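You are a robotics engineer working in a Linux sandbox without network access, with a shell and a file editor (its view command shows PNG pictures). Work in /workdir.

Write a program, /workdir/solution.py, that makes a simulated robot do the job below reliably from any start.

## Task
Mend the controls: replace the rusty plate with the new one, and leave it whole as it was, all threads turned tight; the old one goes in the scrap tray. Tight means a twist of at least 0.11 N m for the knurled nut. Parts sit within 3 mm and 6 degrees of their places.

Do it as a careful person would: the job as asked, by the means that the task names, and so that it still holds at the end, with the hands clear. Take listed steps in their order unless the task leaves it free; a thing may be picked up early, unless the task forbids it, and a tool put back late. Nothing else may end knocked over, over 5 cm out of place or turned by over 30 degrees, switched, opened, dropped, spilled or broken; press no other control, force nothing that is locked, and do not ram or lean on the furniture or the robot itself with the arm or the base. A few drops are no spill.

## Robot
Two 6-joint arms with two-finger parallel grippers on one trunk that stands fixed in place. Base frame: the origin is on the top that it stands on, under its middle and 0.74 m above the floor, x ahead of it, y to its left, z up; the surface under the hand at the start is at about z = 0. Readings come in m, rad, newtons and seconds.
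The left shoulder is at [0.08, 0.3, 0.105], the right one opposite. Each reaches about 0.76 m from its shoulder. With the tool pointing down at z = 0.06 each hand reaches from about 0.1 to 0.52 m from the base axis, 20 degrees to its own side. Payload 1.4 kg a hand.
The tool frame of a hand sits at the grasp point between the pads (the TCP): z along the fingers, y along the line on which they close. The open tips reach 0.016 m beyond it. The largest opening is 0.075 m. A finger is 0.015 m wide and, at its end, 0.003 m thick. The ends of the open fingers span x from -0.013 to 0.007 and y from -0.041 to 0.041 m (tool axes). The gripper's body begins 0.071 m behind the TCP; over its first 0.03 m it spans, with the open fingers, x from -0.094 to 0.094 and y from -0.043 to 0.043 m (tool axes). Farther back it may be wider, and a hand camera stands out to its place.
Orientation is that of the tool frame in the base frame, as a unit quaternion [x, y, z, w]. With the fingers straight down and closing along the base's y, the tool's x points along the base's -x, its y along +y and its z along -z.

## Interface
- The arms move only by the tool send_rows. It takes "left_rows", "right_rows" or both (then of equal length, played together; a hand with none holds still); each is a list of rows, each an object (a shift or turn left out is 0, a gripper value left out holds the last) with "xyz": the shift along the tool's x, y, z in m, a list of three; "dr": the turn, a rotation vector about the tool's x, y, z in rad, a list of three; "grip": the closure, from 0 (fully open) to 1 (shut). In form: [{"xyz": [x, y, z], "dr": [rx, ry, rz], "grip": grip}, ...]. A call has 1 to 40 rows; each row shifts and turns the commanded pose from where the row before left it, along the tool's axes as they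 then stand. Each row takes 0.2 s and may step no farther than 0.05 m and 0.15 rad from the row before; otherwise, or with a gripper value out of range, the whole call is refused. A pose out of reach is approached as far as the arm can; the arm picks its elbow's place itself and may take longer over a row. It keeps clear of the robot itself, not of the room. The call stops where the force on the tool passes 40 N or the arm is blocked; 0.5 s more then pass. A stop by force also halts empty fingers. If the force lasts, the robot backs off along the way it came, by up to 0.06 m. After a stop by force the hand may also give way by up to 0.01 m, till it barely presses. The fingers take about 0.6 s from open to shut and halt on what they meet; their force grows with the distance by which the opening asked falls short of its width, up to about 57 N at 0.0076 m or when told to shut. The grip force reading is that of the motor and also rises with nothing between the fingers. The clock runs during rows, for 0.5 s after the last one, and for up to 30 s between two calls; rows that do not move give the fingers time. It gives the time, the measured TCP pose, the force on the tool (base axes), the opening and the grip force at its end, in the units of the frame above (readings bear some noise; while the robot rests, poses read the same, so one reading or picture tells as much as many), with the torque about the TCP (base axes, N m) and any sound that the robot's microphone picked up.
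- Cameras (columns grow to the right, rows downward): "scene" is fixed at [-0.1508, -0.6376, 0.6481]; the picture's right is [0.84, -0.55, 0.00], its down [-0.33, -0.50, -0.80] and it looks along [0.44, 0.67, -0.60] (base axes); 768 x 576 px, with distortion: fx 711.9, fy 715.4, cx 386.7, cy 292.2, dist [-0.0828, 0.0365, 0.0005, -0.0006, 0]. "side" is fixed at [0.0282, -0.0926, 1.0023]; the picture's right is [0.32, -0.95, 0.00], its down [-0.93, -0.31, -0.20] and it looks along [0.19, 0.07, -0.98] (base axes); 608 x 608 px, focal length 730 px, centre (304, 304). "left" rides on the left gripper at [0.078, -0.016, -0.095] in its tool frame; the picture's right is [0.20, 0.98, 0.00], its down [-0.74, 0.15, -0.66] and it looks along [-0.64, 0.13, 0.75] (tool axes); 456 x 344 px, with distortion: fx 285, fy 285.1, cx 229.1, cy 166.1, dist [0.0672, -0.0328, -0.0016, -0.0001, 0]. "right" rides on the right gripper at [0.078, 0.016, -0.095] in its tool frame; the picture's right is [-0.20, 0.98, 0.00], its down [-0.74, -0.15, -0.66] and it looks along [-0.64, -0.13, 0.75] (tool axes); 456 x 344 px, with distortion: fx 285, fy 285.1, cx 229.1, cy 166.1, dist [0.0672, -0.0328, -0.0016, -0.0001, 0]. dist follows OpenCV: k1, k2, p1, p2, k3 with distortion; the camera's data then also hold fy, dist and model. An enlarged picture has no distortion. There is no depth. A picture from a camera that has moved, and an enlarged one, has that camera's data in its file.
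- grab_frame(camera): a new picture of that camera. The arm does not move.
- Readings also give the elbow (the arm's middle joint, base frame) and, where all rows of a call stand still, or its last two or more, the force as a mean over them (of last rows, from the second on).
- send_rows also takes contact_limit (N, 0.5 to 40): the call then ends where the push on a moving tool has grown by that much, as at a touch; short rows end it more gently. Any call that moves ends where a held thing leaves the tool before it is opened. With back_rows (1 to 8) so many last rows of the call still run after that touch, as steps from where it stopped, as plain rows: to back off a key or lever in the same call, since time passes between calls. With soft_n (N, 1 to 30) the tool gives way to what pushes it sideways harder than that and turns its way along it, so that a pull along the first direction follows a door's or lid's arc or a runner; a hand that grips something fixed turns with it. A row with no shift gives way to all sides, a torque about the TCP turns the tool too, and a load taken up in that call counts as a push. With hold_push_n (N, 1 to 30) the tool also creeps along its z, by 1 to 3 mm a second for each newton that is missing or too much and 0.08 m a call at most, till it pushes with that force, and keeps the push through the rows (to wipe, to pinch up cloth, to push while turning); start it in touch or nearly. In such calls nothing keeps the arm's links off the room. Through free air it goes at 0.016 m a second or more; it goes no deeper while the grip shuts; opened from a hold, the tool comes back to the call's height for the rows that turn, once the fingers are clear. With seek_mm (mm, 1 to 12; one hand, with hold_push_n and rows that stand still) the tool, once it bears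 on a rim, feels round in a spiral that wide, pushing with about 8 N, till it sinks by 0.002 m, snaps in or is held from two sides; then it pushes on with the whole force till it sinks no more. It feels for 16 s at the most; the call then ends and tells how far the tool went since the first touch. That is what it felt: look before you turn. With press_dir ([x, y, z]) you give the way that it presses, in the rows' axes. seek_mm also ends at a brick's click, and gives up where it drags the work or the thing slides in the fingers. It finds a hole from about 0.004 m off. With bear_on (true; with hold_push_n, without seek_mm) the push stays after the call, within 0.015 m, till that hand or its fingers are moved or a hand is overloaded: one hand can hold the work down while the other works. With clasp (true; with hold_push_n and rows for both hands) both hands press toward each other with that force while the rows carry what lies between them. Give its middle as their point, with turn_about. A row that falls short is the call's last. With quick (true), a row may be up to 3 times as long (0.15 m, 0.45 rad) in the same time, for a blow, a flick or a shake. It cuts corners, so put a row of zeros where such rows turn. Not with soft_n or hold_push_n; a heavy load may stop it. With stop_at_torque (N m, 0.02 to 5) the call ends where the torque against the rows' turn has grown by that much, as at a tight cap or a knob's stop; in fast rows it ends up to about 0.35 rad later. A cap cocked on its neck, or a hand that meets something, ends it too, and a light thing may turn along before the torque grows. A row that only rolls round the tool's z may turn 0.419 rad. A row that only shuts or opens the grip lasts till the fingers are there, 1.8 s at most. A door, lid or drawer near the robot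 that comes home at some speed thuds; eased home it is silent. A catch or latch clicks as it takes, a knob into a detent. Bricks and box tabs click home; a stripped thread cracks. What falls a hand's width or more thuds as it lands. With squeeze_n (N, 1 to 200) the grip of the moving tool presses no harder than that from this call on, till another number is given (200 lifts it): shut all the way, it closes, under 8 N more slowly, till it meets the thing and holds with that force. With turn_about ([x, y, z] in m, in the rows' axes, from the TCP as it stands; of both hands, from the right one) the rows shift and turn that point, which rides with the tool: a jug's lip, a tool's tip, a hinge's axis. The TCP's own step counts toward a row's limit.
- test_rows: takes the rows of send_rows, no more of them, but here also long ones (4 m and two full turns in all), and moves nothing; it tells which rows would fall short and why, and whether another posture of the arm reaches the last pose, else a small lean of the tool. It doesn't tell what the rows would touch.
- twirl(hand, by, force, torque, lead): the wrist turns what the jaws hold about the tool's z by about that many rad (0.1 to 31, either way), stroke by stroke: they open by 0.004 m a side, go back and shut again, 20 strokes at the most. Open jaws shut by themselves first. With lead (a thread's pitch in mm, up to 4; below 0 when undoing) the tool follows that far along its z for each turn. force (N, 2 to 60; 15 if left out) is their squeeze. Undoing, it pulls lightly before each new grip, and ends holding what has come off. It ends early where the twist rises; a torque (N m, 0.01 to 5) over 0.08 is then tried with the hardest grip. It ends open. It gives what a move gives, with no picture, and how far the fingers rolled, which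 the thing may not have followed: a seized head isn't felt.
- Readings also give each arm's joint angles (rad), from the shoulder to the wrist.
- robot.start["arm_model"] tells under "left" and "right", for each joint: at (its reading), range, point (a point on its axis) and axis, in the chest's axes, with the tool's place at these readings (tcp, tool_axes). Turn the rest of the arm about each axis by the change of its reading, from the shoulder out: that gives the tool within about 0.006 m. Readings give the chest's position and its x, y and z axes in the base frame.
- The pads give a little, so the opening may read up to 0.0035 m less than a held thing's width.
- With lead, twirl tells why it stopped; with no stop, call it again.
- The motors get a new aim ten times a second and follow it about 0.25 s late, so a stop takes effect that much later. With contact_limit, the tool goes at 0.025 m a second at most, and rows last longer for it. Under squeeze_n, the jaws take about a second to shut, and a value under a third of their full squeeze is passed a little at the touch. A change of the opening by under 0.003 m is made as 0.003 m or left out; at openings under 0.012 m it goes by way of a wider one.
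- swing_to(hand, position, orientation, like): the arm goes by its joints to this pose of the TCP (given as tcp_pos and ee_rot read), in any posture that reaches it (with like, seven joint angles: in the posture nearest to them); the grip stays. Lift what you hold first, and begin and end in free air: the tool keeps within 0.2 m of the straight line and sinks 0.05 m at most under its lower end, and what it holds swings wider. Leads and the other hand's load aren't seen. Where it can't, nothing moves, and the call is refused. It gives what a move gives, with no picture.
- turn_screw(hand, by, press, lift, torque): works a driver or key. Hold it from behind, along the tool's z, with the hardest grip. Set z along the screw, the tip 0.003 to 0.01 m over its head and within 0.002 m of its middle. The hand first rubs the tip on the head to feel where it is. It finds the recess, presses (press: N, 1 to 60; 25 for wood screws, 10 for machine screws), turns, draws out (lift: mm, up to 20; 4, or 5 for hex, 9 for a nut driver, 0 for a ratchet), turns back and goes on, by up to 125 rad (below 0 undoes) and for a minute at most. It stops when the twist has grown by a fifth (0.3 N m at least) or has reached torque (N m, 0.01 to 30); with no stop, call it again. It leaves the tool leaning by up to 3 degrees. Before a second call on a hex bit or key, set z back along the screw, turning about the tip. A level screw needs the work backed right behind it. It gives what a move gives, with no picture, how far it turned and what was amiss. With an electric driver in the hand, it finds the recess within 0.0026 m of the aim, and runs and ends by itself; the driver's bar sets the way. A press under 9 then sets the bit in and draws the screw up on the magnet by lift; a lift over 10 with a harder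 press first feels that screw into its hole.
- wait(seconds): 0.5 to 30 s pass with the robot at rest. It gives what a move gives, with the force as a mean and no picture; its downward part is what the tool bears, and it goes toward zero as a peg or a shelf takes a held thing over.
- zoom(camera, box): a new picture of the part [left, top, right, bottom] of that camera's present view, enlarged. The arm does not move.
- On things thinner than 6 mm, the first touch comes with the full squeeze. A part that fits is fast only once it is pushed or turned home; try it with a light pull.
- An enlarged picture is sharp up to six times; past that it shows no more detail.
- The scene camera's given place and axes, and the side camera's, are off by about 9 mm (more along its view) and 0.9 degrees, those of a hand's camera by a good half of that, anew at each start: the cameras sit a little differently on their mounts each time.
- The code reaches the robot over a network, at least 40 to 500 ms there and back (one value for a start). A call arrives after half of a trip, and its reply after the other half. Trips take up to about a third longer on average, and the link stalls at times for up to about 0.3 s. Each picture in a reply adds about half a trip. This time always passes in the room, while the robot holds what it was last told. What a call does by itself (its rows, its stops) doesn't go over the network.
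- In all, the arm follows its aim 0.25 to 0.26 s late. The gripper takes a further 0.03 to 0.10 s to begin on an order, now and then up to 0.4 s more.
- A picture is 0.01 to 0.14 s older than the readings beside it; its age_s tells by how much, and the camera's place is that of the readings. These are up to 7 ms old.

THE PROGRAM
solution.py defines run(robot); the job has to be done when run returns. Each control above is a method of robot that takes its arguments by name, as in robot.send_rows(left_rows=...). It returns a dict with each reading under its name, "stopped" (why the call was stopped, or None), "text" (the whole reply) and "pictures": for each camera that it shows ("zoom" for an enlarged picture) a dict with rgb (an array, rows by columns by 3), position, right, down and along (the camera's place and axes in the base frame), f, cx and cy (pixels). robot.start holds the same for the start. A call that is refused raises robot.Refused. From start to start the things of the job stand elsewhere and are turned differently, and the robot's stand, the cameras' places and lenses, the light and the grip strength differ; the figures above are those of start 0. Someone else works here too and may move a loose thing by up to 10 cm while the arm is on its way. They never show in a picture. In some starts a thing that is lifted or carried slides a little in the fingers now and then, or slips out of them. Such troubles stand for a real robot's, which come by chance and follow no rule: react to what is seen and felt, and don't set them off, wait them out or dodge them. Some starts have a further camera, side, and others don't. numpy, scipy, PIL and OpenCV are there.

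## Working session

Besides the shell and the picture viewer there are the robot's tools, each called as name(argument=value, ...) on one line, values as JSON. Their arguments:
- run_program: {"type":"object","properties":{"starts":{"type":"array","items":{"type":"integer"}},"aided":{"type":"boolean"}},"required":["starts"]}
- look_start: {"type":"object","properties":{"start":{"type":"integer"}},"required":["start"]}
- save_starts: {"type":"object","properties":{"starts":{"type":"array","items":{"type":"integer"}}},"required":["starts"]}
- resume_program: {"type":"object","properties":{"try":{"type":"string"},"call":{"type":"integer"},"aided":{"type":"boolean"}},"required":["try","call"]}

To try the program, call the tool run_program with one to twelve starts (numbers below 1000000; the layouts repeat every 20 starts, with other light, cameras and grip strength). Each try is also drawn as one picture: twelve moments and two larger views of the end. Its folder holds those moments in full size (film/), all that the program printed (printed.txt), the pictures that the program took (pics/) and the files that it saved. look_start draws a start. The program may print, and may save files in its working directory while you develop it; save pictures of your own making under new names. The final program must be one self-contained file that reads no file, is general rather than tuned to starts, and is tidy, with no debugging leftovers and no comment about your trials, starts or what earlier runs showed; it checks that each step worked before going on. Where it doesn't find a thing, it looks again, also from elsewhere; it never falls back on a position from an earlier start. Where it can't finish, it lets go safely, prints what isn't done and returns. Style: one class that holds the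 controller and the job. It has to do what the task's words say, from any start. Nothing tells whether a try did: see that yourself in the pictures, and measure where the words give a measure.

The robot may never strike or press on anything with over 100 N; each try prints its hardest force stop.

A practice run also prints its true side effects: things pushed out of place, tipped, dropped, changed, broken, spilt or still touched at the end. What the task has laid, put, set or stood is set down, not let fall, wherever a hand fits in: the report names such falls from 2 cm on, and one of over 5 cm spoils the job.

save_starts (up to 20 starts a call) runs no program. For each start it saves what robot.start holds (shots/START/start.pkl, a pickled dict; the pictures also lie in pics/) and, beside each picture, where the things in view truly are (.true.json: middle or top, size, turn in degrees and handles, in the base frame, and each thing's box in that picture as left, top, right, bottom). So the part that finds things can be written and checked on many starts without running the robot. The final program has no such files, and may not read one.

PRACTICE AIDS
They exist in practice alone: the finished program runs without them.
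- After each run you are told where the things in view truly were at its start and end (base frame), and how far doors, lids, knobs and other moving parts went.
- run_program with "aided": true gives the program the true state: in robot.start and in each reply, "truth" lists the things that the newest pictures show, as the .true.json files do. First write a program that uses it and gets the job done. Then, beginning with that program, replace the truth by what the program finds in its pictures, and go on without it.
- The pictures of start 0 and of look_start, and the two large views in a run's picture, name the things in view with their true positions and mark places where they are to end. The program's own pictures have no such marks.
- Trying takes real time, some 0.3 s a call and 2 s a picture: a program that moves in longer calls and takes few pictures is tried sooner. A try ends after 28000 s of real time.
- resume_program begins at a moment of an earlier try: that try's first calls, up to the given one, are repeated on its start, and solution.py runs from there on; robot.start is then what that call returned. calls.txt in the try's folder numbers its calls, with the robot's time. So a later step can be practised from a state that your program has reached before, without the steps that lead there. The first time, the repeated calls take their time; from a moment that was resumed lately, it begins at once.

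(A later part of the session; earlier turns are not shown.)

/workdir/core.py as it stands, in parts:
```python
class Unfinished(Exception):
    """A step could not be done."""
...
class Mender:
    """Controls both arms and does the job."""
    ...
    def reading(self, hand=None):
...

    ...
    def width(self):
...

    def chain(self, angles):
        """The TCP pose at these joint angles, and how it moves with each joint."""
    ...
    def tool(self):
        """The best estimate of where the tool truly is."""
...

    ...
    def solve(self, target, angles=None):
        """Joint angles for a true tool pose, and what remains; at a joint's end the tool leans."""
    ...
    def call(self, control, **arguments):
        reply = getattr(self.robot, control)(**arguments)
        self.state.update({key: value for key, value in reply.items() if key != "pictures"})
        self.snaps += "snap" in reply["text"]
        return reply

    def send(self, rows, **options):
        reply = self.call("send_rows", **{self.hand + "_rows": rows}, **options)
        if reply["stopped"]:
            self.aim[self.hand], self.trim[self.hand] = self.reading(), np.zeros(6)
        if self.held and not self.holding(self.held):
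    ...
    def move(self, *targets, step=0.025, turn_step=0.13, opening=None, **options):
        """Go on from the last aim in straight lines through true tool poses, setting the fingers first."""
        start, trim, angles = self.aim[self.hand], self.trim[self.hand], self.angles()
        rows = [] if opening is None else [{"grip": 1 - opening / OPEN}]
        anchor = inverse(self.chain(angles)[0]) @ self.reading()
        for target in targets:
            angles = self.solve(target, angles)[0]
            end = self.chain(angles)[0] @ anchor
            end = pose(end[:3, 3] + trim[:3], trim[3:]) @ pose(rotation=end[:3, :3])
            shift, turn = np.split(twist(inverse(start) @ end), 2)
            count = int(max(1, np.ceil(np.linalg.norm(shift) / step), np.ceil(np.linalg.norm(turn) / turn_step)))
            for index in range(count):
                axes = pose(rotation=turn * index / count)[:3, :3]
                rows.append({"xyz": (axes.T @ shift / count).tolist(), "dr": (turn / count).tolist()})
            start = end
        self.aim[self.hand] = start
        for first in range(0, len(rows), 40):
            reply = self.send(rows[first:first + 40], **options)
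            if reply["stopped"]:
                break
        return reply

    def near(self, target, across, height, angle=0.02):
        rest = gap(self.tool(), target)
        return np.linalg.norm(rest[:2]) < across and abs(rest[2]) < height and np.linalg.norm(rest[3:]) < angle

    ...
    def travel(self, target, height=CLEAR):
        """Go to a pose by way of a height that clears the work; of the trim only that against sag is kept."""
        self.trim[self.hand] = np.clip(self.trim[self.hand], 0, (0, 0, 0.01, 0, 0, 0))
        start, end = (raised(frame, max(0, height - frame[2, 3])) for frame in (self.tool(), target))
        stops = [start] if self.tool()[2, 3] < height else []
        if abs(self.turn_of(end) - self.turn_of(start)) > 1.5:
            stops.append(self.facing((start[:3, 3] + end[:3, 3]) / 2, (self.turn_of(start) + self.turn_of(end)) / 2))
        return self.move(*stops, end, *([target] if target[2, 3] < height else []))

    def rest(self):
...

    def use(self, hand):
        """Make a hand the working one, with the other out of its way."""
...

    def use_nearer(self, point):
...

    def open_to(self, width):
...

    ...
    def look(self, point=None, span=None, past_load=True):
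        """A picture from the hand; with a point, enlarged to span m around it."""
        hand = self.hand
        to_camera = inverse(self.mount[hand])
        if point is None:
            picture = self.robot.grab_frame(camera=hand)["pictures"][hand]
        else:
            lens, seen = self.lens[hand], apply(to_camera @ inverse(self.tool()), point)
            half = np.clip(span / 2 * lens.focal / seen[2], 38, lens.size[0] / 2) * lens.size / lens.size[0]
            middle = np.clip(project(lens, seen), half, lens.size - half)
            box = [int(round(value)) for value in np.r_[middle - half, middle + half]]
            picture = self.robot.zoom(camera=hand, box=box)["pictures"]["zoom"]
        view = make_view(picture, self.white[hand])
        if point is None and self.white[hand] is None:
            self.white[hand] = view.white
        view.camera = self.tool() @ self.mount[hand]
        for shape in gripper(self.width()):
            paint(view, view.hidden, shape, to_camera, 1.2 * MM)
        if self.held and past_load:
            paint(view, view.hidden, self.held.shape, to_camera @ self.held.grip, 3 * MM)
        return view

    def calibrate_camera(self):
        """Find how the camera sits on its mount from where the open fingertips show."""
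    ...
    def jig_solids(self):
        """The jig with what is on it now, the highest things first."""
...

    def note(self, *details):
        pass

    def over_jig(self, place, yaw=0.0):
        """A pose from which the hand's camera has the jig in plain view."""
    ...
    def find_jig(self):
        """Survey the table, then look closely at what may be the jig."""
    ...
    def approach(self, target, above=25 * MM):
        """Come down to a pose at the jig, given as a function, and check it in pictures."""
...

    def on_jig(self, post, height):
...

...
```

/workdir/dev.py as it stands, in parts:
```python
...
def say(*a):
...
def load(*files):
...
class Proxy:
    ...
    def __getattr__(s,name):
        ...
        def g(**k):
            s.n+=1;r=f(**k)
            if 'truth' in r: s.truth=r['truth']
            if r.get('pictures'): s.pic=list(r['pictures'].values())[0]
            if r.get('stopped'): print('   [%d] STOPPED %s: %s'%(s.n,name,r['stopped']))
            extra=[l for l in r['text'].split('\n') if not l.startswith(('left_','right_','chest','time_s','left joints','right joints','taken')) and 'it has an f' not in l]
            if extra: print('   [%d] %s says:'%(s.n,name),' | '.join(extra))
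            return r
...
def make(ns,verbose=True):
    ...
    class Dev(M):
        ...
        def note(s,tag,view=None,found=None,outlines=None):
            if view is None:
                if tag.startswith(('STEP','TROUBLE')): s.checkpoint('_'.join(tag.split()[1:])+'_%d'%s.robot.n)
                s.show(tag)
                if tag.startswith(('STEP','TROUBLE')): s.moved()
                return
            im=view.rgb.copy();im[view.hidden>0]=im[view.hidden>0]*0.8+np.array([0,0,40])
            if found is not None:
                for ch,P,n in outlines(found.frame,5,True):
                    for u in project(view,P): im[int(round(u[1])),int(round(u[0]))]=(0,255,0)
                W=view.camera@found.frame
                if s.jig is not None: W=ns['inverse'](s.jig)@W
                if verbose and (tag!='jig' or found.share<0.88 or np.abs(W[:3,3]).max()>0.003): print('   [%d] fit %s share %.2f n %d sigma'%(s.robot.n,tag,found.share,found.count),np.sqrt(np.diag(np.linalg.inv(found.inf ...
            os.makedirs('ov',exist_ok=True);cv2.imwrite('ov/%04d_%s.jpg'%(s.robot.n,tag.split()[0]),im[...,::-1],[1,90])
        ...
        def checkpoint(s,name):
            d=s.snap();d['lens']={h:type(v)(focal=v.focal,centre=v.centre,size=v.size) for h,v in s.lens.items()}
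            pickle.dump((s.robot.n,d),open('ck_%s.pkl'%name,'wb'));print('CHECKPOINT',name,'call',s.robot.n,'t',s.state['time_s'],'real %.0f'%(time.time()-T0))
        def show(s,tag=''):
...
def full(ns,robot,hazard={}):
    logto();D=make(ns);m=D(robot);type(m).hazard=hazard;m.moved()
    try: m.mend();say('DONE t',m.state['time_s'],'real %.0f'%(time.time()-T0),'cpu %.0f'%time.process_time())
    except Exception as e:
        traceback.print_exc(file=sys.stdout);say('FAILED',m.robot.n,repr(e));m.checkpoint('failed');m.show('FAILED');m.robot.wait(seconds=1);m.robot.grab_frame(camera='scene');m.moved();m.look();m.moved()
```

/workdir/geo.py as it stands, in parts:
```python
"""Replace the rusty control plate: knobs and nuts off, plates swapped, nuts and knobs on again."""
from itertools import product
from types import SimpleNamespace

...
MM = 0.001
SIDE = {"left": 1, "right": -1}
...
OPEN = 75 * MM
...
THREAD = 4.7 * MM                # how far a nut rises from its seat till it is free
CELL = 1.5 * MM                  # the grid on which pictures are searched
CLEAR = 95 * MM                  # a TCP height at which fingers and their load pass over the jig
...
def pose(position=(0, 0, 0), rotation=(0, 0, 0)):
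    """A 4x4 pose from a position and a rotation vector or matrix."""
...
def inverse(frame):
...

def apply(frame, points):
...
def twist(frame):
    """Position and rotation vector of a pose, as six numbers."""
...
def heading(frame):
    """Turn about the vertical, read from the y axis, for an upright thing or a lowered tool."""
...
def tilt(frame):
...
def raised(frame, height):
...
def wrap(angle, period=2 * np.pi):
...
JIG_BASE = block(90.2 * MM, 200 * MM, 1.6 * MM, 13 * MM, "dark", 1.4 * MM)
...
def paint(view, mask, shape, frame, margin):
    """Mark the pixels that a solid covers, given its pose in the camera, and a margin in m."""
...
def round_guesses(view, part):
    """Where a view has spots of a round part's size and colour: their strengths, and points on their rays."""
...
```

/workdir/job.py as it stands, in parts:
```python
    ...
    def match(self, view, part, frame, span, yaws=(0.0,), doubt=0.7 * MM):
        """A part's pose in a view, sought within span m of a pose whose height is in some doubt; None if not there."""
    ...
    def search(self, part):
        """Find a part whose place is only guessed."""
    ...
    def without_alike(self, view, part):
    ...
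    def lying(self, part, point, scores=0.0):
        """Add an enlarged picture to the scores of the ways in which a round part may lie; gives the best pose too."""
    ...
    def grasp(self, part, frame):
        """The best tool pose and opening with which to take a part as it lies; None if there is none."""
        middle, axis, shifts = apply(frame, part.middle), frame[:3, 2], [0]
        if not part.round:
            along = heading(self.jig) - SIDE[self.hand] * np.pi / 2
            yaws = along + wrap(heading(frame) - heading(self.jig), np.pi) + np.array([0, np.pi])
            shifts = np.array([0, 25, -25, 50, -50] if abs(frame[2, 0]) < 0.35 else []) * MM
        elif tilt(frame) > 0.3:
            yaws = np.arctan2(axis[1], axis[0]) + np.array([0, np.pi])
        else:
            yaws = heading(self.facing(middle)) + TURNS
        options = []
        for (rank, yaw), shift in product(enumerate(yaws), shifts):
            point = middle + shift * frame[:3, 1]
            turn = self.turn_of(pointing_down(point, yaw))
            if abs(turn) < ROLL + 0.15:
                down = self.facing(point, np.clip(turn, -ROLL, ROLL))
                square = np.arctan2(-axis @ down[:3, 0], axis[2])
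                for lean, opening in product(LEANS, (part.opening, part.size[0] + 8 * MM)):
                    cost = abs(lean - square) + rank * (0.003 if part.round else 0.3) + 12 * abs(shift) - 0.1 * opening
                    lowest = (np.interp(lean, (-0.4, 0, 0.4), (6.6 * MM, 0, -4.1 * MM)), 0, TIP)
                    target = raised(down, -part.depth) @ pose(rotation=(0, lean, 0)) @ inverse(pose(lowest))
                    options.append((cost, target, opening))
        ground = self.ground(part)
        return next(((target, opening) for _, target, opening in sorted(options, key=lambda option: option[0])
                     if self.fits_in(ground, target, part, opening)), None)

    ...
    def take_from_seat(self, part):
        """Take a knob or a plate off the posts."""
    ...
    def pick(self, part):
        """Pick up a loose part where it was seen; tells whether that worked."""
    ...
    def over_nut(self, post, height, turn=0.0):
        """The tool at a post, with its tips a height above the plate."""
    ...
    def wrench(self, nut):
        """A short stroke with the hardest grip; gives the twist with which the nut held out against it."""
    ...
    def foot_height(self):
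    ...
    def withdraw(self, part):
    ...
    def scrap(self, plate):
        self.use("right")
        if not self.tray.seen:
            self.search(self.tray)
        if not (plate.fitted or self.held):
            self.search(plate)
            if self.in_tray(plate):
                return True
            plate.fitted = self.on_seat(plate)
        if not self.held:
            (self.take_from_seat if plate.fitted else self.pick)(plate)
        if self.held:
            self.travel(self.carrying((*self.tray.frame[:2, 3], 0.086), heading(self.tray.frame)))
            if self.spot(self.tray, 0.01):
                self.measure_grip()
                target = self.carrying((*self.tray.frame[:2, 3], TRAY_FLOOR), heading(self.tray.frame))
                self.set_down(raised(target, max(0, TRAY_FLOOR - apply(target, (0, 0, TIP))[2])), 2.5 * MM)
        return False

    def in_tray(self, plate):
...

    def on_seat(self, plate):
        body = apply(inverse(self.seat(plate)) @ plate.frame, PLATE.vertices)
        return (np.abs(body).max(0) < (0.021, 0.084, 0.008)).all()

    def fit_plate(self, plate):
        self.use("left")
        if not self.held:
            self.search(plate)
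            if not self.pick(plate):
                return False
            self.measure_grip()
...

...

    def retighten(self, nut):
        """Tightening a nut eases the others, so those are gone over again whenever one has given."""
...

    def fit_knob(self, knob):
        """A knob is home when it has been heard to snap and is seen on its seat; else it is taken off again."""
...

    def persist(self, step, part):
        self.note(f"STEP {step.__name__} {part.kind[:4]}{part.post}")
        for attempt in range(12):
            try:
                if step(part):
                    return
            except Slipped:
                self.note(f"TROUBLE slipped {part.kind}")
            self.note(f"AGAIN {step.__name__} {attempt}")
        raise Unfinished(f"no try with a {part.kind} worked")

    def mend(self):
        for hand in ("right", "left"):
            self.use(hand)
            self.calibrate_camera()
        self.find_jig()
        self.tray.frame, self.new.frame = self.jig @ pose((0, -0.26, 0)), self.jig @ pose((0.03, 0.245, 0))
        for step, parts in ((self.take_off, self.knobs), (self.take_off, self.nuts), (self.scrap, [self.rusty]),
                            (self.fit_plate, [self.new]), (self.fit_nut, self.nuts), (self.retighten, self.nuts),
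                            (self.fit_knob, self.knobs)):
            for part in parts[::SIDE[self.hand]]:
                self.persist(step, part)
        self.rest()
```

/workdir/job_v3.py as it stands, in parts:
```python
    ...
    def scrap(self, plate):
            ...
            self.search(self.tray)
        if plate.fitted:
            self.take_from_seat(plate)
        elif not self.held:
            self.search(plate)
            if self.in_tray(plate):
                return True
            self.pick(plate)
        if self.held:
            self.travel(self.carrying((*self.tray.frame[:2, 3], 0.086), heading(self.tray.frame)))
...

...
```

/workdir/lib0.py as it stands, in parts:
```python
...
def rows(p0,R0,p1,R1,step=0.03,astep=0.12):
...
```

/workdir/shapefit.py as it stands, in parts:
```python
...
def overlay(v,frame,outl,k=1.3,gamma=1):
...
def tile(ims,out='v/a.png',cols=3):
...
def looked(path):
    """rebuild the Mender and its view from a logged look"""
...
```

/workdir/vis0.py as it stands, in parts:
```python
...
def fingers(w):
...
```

```bash
cd /workdir && cat > ed.py <<'EOF'
def sub(name,pairs):
    s=open(name).read()
    for old,new in pairs:
        assert s.count(old)==1,(name,s.count(old),old)
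        s=s.replace(old,new)
    open(name,'w').write(s)
def between(name,start,end,new):
    s=open(name).read();assert s.count(start)==1,(s.count(start),start)
    i=s.index(start);j=s.index(end,i+1) if end else len(s)
    open(name,'w').write(s[:i]+new+s[j:])
EOF
python3 - <<'EOF'
from ed import *
sub('geo.py',[('CELL = 1.5','TIGHT = 0.14                     # N m, with a margin for what the motors misjudge\nCELL = 1.5')])
between('core.py','        rows = [] if opening is None','    def near(','''        rows = [] if opening is None else [({"grip": 1 - opening / OPEN}, start)]
        anchor = inverse(self.chain(angles)[0]) @ self.reading()
        for target in targets:
            angles = self.solve(target, angles)[0]
            end = self.chain(angles)[0] @ anchor
            end = pose(end[:3, 3] + trim[:3], trim[3:]) @ pose(rotation=end[:3, :3])
            shift, turn = np.split(twist(inverse(start) @ end), 2)
            count = int(max(1, np.ceil(np.linalg.norm(shift) / step), np.ceil(np.linalg.norm(turn) / turn_step)))
            for index in range(count):
                axes = pose(rotation=turn * index / count)[:3, :3]
                rows.append(({"xyz": (axes.T @ shift / count).tolist(), "dr": (turn / count).tolist()},
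                             start @ pose(shift * (index + 1) / count, turn * (index + 1) / count)))
            start = end
        for first in range(0, len(rows), 40):
            batch, aims = zip(*rows[first:first + 40])
            self.aim[self.hand] = aims[-1]
            if self.send(list(batch), **options)["stopped"]:
                break

''')
sub('core.py',[('        return self.move(*stops, end,','        self.move(*stops, end,')])
sub('job.py',[
('        elif tilt(frame) > 0.3:\n','        elif abs(axis[2]) < 0.95:\n'),
('cost = abs(lean - square) + rank','cost = abs(wrap(lean - square)) + rank'),
])
between('job.py','    def retighten(','    def fit_knob(','''    def retighten(self, nuts):
        """Tightening a nut eases the others, so all are gone over till none of them gives."""
        twists = []
        for nut in nuts[::SIDE[self.hand]]:
            self.use_nearer(self.on_jig(nut.post, 0))
            self.open_to(nut.opening)
            self.approach(lambda: self.over_nut(nut.post, 3 * MM))
            twists += [self.wrench(nut), self.wrench(nut)]
            self.withdraw(nut)
        return min(twists) > TIGHT

''')
between('job.py','    def persist(',None,'''    def persist(self, step, part):
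        self.note(f"STEP {step.__name__} {getattr(part, 'kind', 'all')[:4]}{getattr(part, 'post', '')}")
        for attempt in range(12):
            try:
                if step(part):
                    return
            except Slipped:
                self.note("TROUBLE slipped")
            self.note(f"AGAIN {step.__name__} {attempt}")
        raise Unfinished("the step failed again and again")

    def prepare(self):
        for hand in ("right", "left"):
            self.use(hand)
            self.calibrate_camera()
        self.find_jig()
        self.tray.frame, self.new.frame = self.jig @ pose((0, -0.26, 0)), self.jig @ pose((0.03, 0.245, 0))

    def let_go(self):
        """Lower what is held till it rests on something, and open the fingers."""
        self.aim[self.hand], self.trim[self.hand] = self.reading(), np.zeros(6)
        if self.held:
            with suppress(Slipped):
                self.move(raised(self.tool(), -self.foot_height() - 0.01), step=0.004, contact_limit=10)
        self.open_to(min(self.width() + 0.015, OPEN))

    def mend(self):
        steps = [("take the knobs off", self.take_off, self.knobs),
                 ("take the nuts off", self.take_off, self.nuts),
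                 ("put the rusty plate in the tray", self.scrap, [self.rusty]),
                 ("put the new plate on", self.fit_plate, [self.new]),
                 ("screw the nuts on", self.fit_nut, self.nuts),
                 ("make sure that all nuts are tight", self.retighten, [self.nuts]),
                 ("push the knobs on", self.fit_knob, self.knobs)]
        try:
            self.prepare()
            while steps:
                _, step, parts = steps[0]
                for part in parts[::SIDE[self.hand]]:
                    self.persist(step, part)
                del steps[0]
        except (Unfinished, self.robot.Refused) as reason:
            print(f"Stopped: {reason}. Not done: {'; '.join(name for name, _, _ in steps)}.")
            self.note("FAILED")
            self.let_go()
        self.rest()


def run(robot):
    Mender(robot).mend()
''')
sub('geo.py',[('from itertools import product\n','from contextlib import suppress\nfrom itertools import product\n')])
sub('dev.py',[("if tag.startswith(('STEP','TROUBLE')): s.checkpoint('_'.join(tag.split()[1:])+'_%d'%s.robot.n)","if tag.startswith('FAILED'): s.failed=True;say('FAILED',s.robot.n)\n                if tag.startswith(('STEP','TROUBLE','FAILED','AGAIN')): s.checkpoint('_'.join(tag.split()[1:])+'_%d'%s.robot.n)"),
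("        k=0\n","        k=0;failed=False\n"),
("say('DONE t',","say('ENDED' if m.failed else 'DONE','t',"),
("if not l.startswith(('left_',","if not l.startswith(('stops so far','left_',"),
("print('CHECKPOINT',name,'call',s.robot.n,'t',s.state['time_s'],'real %.0f'%(time.time()-T0))","pass"),
])
EOF
python3 -c "
import dev
ns=dev.load('geo.py','core.py','job.py');print('ok')"; cat shapefit.py | head -40
```

```text
ok
import numpy as np, pickle, cv2, dev, glob
from scipy.spatial import cKDTree
ns=dev.load('geo.py','core.py','job.py');globals().update({k:v for k,v in ns.items() if not k.startswith('__')})
def shapefit(items,make,G,fixed=(),iters=6,reach=3,damp=1.0):
    """items: dicts with view, frame, spread, prior; make(G,item)->outlines; G in mm"""
    G=dict(G);keys=[k for k in G if k not in fixed]
    for it in range(iters):
        H=np.zeros((len(keys),)*2);b=np.zeros(len(keys));sh=[];rms=[]
        for d in items:
            v=d['view'];f=fit(v,d['frame'],make(G,d),d['spread'],(reach+2,reach,2),d.get('prior'),d.get('step',4));d['frame']=f.frame;d['found']=f;sh.append(f.share)
            if f.share<d.get('min',0.6): continue
            gr=make(G,d)(f.frame,d.get('step',4),True)
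            E=[find_edges(v,c,project(v,P),n,reach) for c,P,n in gr];off=np.concatenate([e[0] for e in E]);w=np.concatenate([e[1] for e in E])/(1+(off/(reach/3))**2)
            P=np.concatenate([g[1] for g in gr]);n=np.concatenate([g[2] for g in gr]);u=project(v,P);rms.append(np.median(np.abs(off)))
            pull=np.c_[n,-(n*P[:,:2]).sum(1)/P[:,2]]*v.focal/P[:,2:]@f.frame[:3,:3];J=np.c_[pull,np.cross(apply(inverse(f.frame),P),pull)]
            cols=[]
            for k in keys:
                g2=dict(G);g2[k]+=0.1;g=make(g2,d)(f.frame,0.7,True);U=project(v,np.concatenate([x[1] for x in g]));N=np.concatenate([x[2] for x in g])
                dist,i=cKDTree(U).query(u);c=((U[i]-u)*N[i]).sum(1)/0.1;w=w*(dist<2);cols.append(c)
            Jg=np.stack(cols,1);S=np.diag(1/np.square(d['spread']));e=twist(inverse(d['prior'])@f.frame) if d.get('prior') is not None else np.zeros(6)
            A=J.T@(w[:,None]*J)+S;B=J.T@(w[:,None]*Jg);H+=Jg.T@(w[:,None]*Jg)-B.T@np.linalg.solve(A,B);b+=Jg.T@(w*off)-B.T@np.linalg.solve(A,J.T@(w*off)-S@e)
        x=np.clip(np.linalg.solve(H+damp*np.eye(len(keys)),b),-1,1)
        for k,dx in zip(keys,x): G[k]+=dx
        if it in(0,iters-2,iters-1): print('share %.2f min %.2f med|r| %.2f'%(np.median(sh),min(sh),np.mean(rms)),{k:round(float(x),2) for k,x in G.items()})
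    return G
def tool(r,h): return pose(r[h+'_tcp_pos'],Rotation.from_quat(r[h+'_ee_rot']).as_matrix())
def overlay(v,frame,outl,k=1.3,gamma=1):
    im=cv2.resize((255*(v.rgb/255.)**gamma).astype(np.uint8),None,fx=k,fy=k,interpolation=cv2.INTER_CUBIC)
    if outl:
      for c,P,n in outl(frame,5,True):
        for u in project(v,P): cv2.circle(im,tuple(((u+.5)*k-.5).round().astype(int)),1,(0,255,0),-1)
    return im
def tile(ims,out='v/a.png',cols=3):
    h=max(i.shape[0] for i in ims);w=max(i.shape[1] for i in ims);rows=-(-len(ims)//cols)
    W=np.zeros((h*rows,w*cols,3),np.uint8)
    for k,i in enumerate(ims): W[k//cols*h:k//cols*h+i.shape[0],k%cols*w:k%cols*w+i.shape[1]]=i
    cv2.imwrite(out,W[...,::-1])
def looked(path):
    """rebuild the Mender and its view from a logged look"""
    d=pickle.load(open(path,'rb'));m=Mender.__new__(Mender);m.__dict__.update(d['st']);h=m.hand;p=dict(d['pic']);p['rgb']=cv2.imdecode(p['rgb'],1)
```

```bash
cd /workdir && sed -n '41,60p' shapefit.py; cat > t22.py <<'EOF'
from shapefit import *
np.set_printoptions(precision=1,suppress=True,linewidth=200)
def rel(m,F,part): return apply(inverse(m.jig)@F,part.middle)*1e3
# rusty plate on posts from the pre-grasp pose
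for n in (575,587,611,621,631,641,693,705,715,727,773):
    m,v=looked('runs/027_start5/lk/%04d.pkl'%n);got=[]
    m.note=lambda tag,view,found,o: got.append(found.share)
    f=m.match(v,m.rusty,m.rusty.frame,0.015);print(n,round(got[0],2),None if f is None else rel(m,f,m.rusty))
# the wedged knob
ims=[]
for n in (173,180,185,195,205,213,218):
    m,v=looked('runs/027_start0/lk/%04d.pkl'%n);part=m.knobs[2]
    base, above = np.zeros_like(v.hidden), np.zeros_like(v.hidden);tc=inverse(v.camera)
    paint(v, base, JIG_BASE, tc @ m.jig, 2 * MM)
    for shape in m.jig_solids()[:-1]: paint(v, above, shape, tc @ m.jig, 0)
    v.hidden |= base & ~above
    s,p=round_guesses(m.without_alike(v,part),part);o=np.argsort(-s)[:6]
    print(n,[(round(float(s[i]),2),(apply(inverse(m.jig),p[i])[:2]*1e3).round().tolist()) for i in o])
for n in (214,216,219):
    m,v=looked('runs/027_start0/lk/%04d.pkl'%n);part=m.knobs[2];got=[]
    m.note=lambda tag,view,found,o: got.append((found,o));m.look=lambda *a: v
    s,f=m.lying(part,apply(m.jig,(0.057,0,0.0095)));fo,o=got[0]
    print(n,fo.share,fo.count,None if f is None else (rel(m,f,part),np.degrees(tilt(f))));ims.append(overlay(v,fo.frame,o,1,0.7))
tile(ims)
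EOF
python3 t22.py
```

```text
    m.robot=SimpleNamespace(start={'chest position':d['chest']})
    v=make_view(p,m.white[h]);v.camera=m.tool()@m.mount[h]
    for s in gripper(m.width()): paint(v,v.hidden,s,inverse(m.mount[h]),1.2*MM)
    m.dtruth=d['truth'];return m,v
575 0.84 [ 0.3  0.7 43.4]
587 0.87 [-0.2  0.6 43.9]
611 0.74 [ 1.   2.8 40.3]
621 0.83 [-0.6 -0.2 43.7]
631 0.83 [ 0.3 -0.6 43.9]
641 0.85 [-0.3  1.  43.2]
693 0.75 [ 1.4  0.3 44.8]
705 0.83 [-0.4 -0.5 44.8]
715 0.72 [ 0.7  1.2 41.4]
727 0.83 [-0.1 -0.2 43.9]
773 0.85 [ 0.   0.9 43.7]
173 [(0.12, [240.0, -2.0]), (0.11, [241.0, -161.0]), (0.11, [239.0, 22.0]), (0.11, [52.0, -19.0]), (0.1, [239.0, 46.0]), (0.1, [26.0, -44.0])]
180 [(0.13, [235.0, 11.0]), (0.12, [236.0, -7.0]), (0.11, [235.0, 35.0])]
185 [(0.28, [319.0, -171.0]), (0.26, [320.0, -156.0]), (0.25, [319.0, -199.0]), (0.14, [-41.0, -163.0]), (0.12, [-16.0, -140.0]), (0.12, [279.0, -282.0])]
195 [(0.19, [329.0, 174.0]), (0.18, [-19.0, 132.0]), (0.16, [332.0, -82.0]), (0.13, [36.0, 229.0]), (0.12, [311.0, 123.0]), (0.11, [1.0, 159.0])]
205 [(0.36, [321.0, -194.0]), (0.16, [323.0, 56.0]), (0.14, [290.0, 63.0]), (0.12, [-4.0, 55.0]), (0.12, [315.0, 143.0]), (0.12, [307.0, 121.0])]
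213 [(0.21, [324.0, -125.0]), (0.21, [326.0, -70.0]), (0.14, [53.0, -9.0]), (0.14, [52.0, -158.0]), (0.13, [337.0, -49.0]), (0.11, [96.0, 76.0])]
218 [(0.2, [55.0, -8.0]), (0.15, [-7.0, -39.0]), (0.12, [40.0, -129.0]), (0.12, [-7.0, 21.0]), (0.11, [43.0, -43.0])]
214 0.6408450704225352 91 (array([59.5, -4.6,  9. ]), np.float64(141.09470744697134))
216 0.5886524822695035 83 (array([55.7, -3.7, 13.3]), np.float64(141.03443070787833))
219 0.32038834951456313 33 None
```

```bash
cd /workdir && python3 - <<'EOF'
from ed import *
between('job.py','    def on_seat(','    def fit_plate(','')
sub('job.py',[('''        if not (plate.fitted or self.held):
            self.search(plate)
            if self.in_tray(plate):
                return True
            plate.fitted = self.on_seat(plate)
        if not self.held:
            (self.take_from_seat if plate.fitted else self.pick)(plate)
''','''        if plate.fitted:
            self.take_from_seat(plate)
        elif not self.held:
            self.search(plate)
            if self.in_tray(plate):
                return True
            self.pick(plate)
''')])
EOF
cat > build.py <<'EOF'
"""python3 build.py [log]: make the self-contained solution.py"""
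import re,sys,ast
s=''.join(open(f).read() for f in('geo.py','core.py','job.py'))
stub='    def note(self, *details):\n        pass\n\n'
assert stub in s
if len(sys.argv)>1:
    s=s.replace(stub,'''    def note(self, tag, view=None, found=None, outlines=None):
        if not hasattr(self, "log"):
            self.log = open("log.txt", "w", buffering=1)
            np.set_printoptions(linewidth=220, suppress=True, precision=2)
        to_jig = np.eye(4) if self.jig is None else inverse(self.jig)
        if view is not None:
            W = to_jig @ view.camera @ found.frame
            if tag != "jig" or found.share < 0.88 or np.abs(W[:3, 3]).max() > 0.003:
                print("   [%d] fit %s share %.2f n %d at" % (self.n, tag, found.share, found.count), W[:3, 3] * 1e3, file=self.log)
            return
        hand, T = self.hand, to_jig @ self.tool()
        print("[%d]" % self.n, tag, hand[0].upper(), "t %.0f" % self.state["time_s"], "tcp", np.round(T[:3, 3] * 1e3, 1), "lean", np.degrees(T[:2, 2]).round(1),
              "yaw %.1f" % np.degrees(heading(T)), "F", self.state[hand + "_contact_force"], "Tz", self.state[hand + "_wrist_torque"][2],
              "w %.1f" % (self.width() * 1e3), self.state[hand + "_grip_force"], file=self.log)
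        if tag.startswith(("AGAIN", "TROUBLE")):
            print(self.n, tag)

    n = 0

''')
    s=s.replace('''        self.snaps += "snap" in reply["text"]
''','''        self.snaps += "snap" in reply["text"]
        self.n += 1
        for line in reply["text"].split("\\n"):
            if line.startswith(("heard", "stopped")):
                self.note(line[:110])
''').replace('''        to_camera = inverse(self.mount[hand])
        if point is None:
''','''        to_camera = inverse(self.mount[hand])
        self.n += 1
        if point is None:
''')
else:
    s=s.replace(stub,'')
    s=re.sub(r'^ *self\.note\(.*\)\n','',s,flags=re.M)
    s=s.replace('for attempt in range(12):','for _ in range(12):')
    s=s.replace('''            try:
                if step(part):
                    return
            except Slipped:
''','''            with suppress(Slipped):
                if step(part):
                    return
''')
    assert 'note(' not in s
ast.parse(s);open('solution.py','w').write(s);print(len(s.splitlines()),'lines')
EOF
python3 build.py && python3 -m pyflakes solution.py; python3 build.py log
```

```text
1521 lines
1571 lines
python3.13: No module named pyflakes
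```

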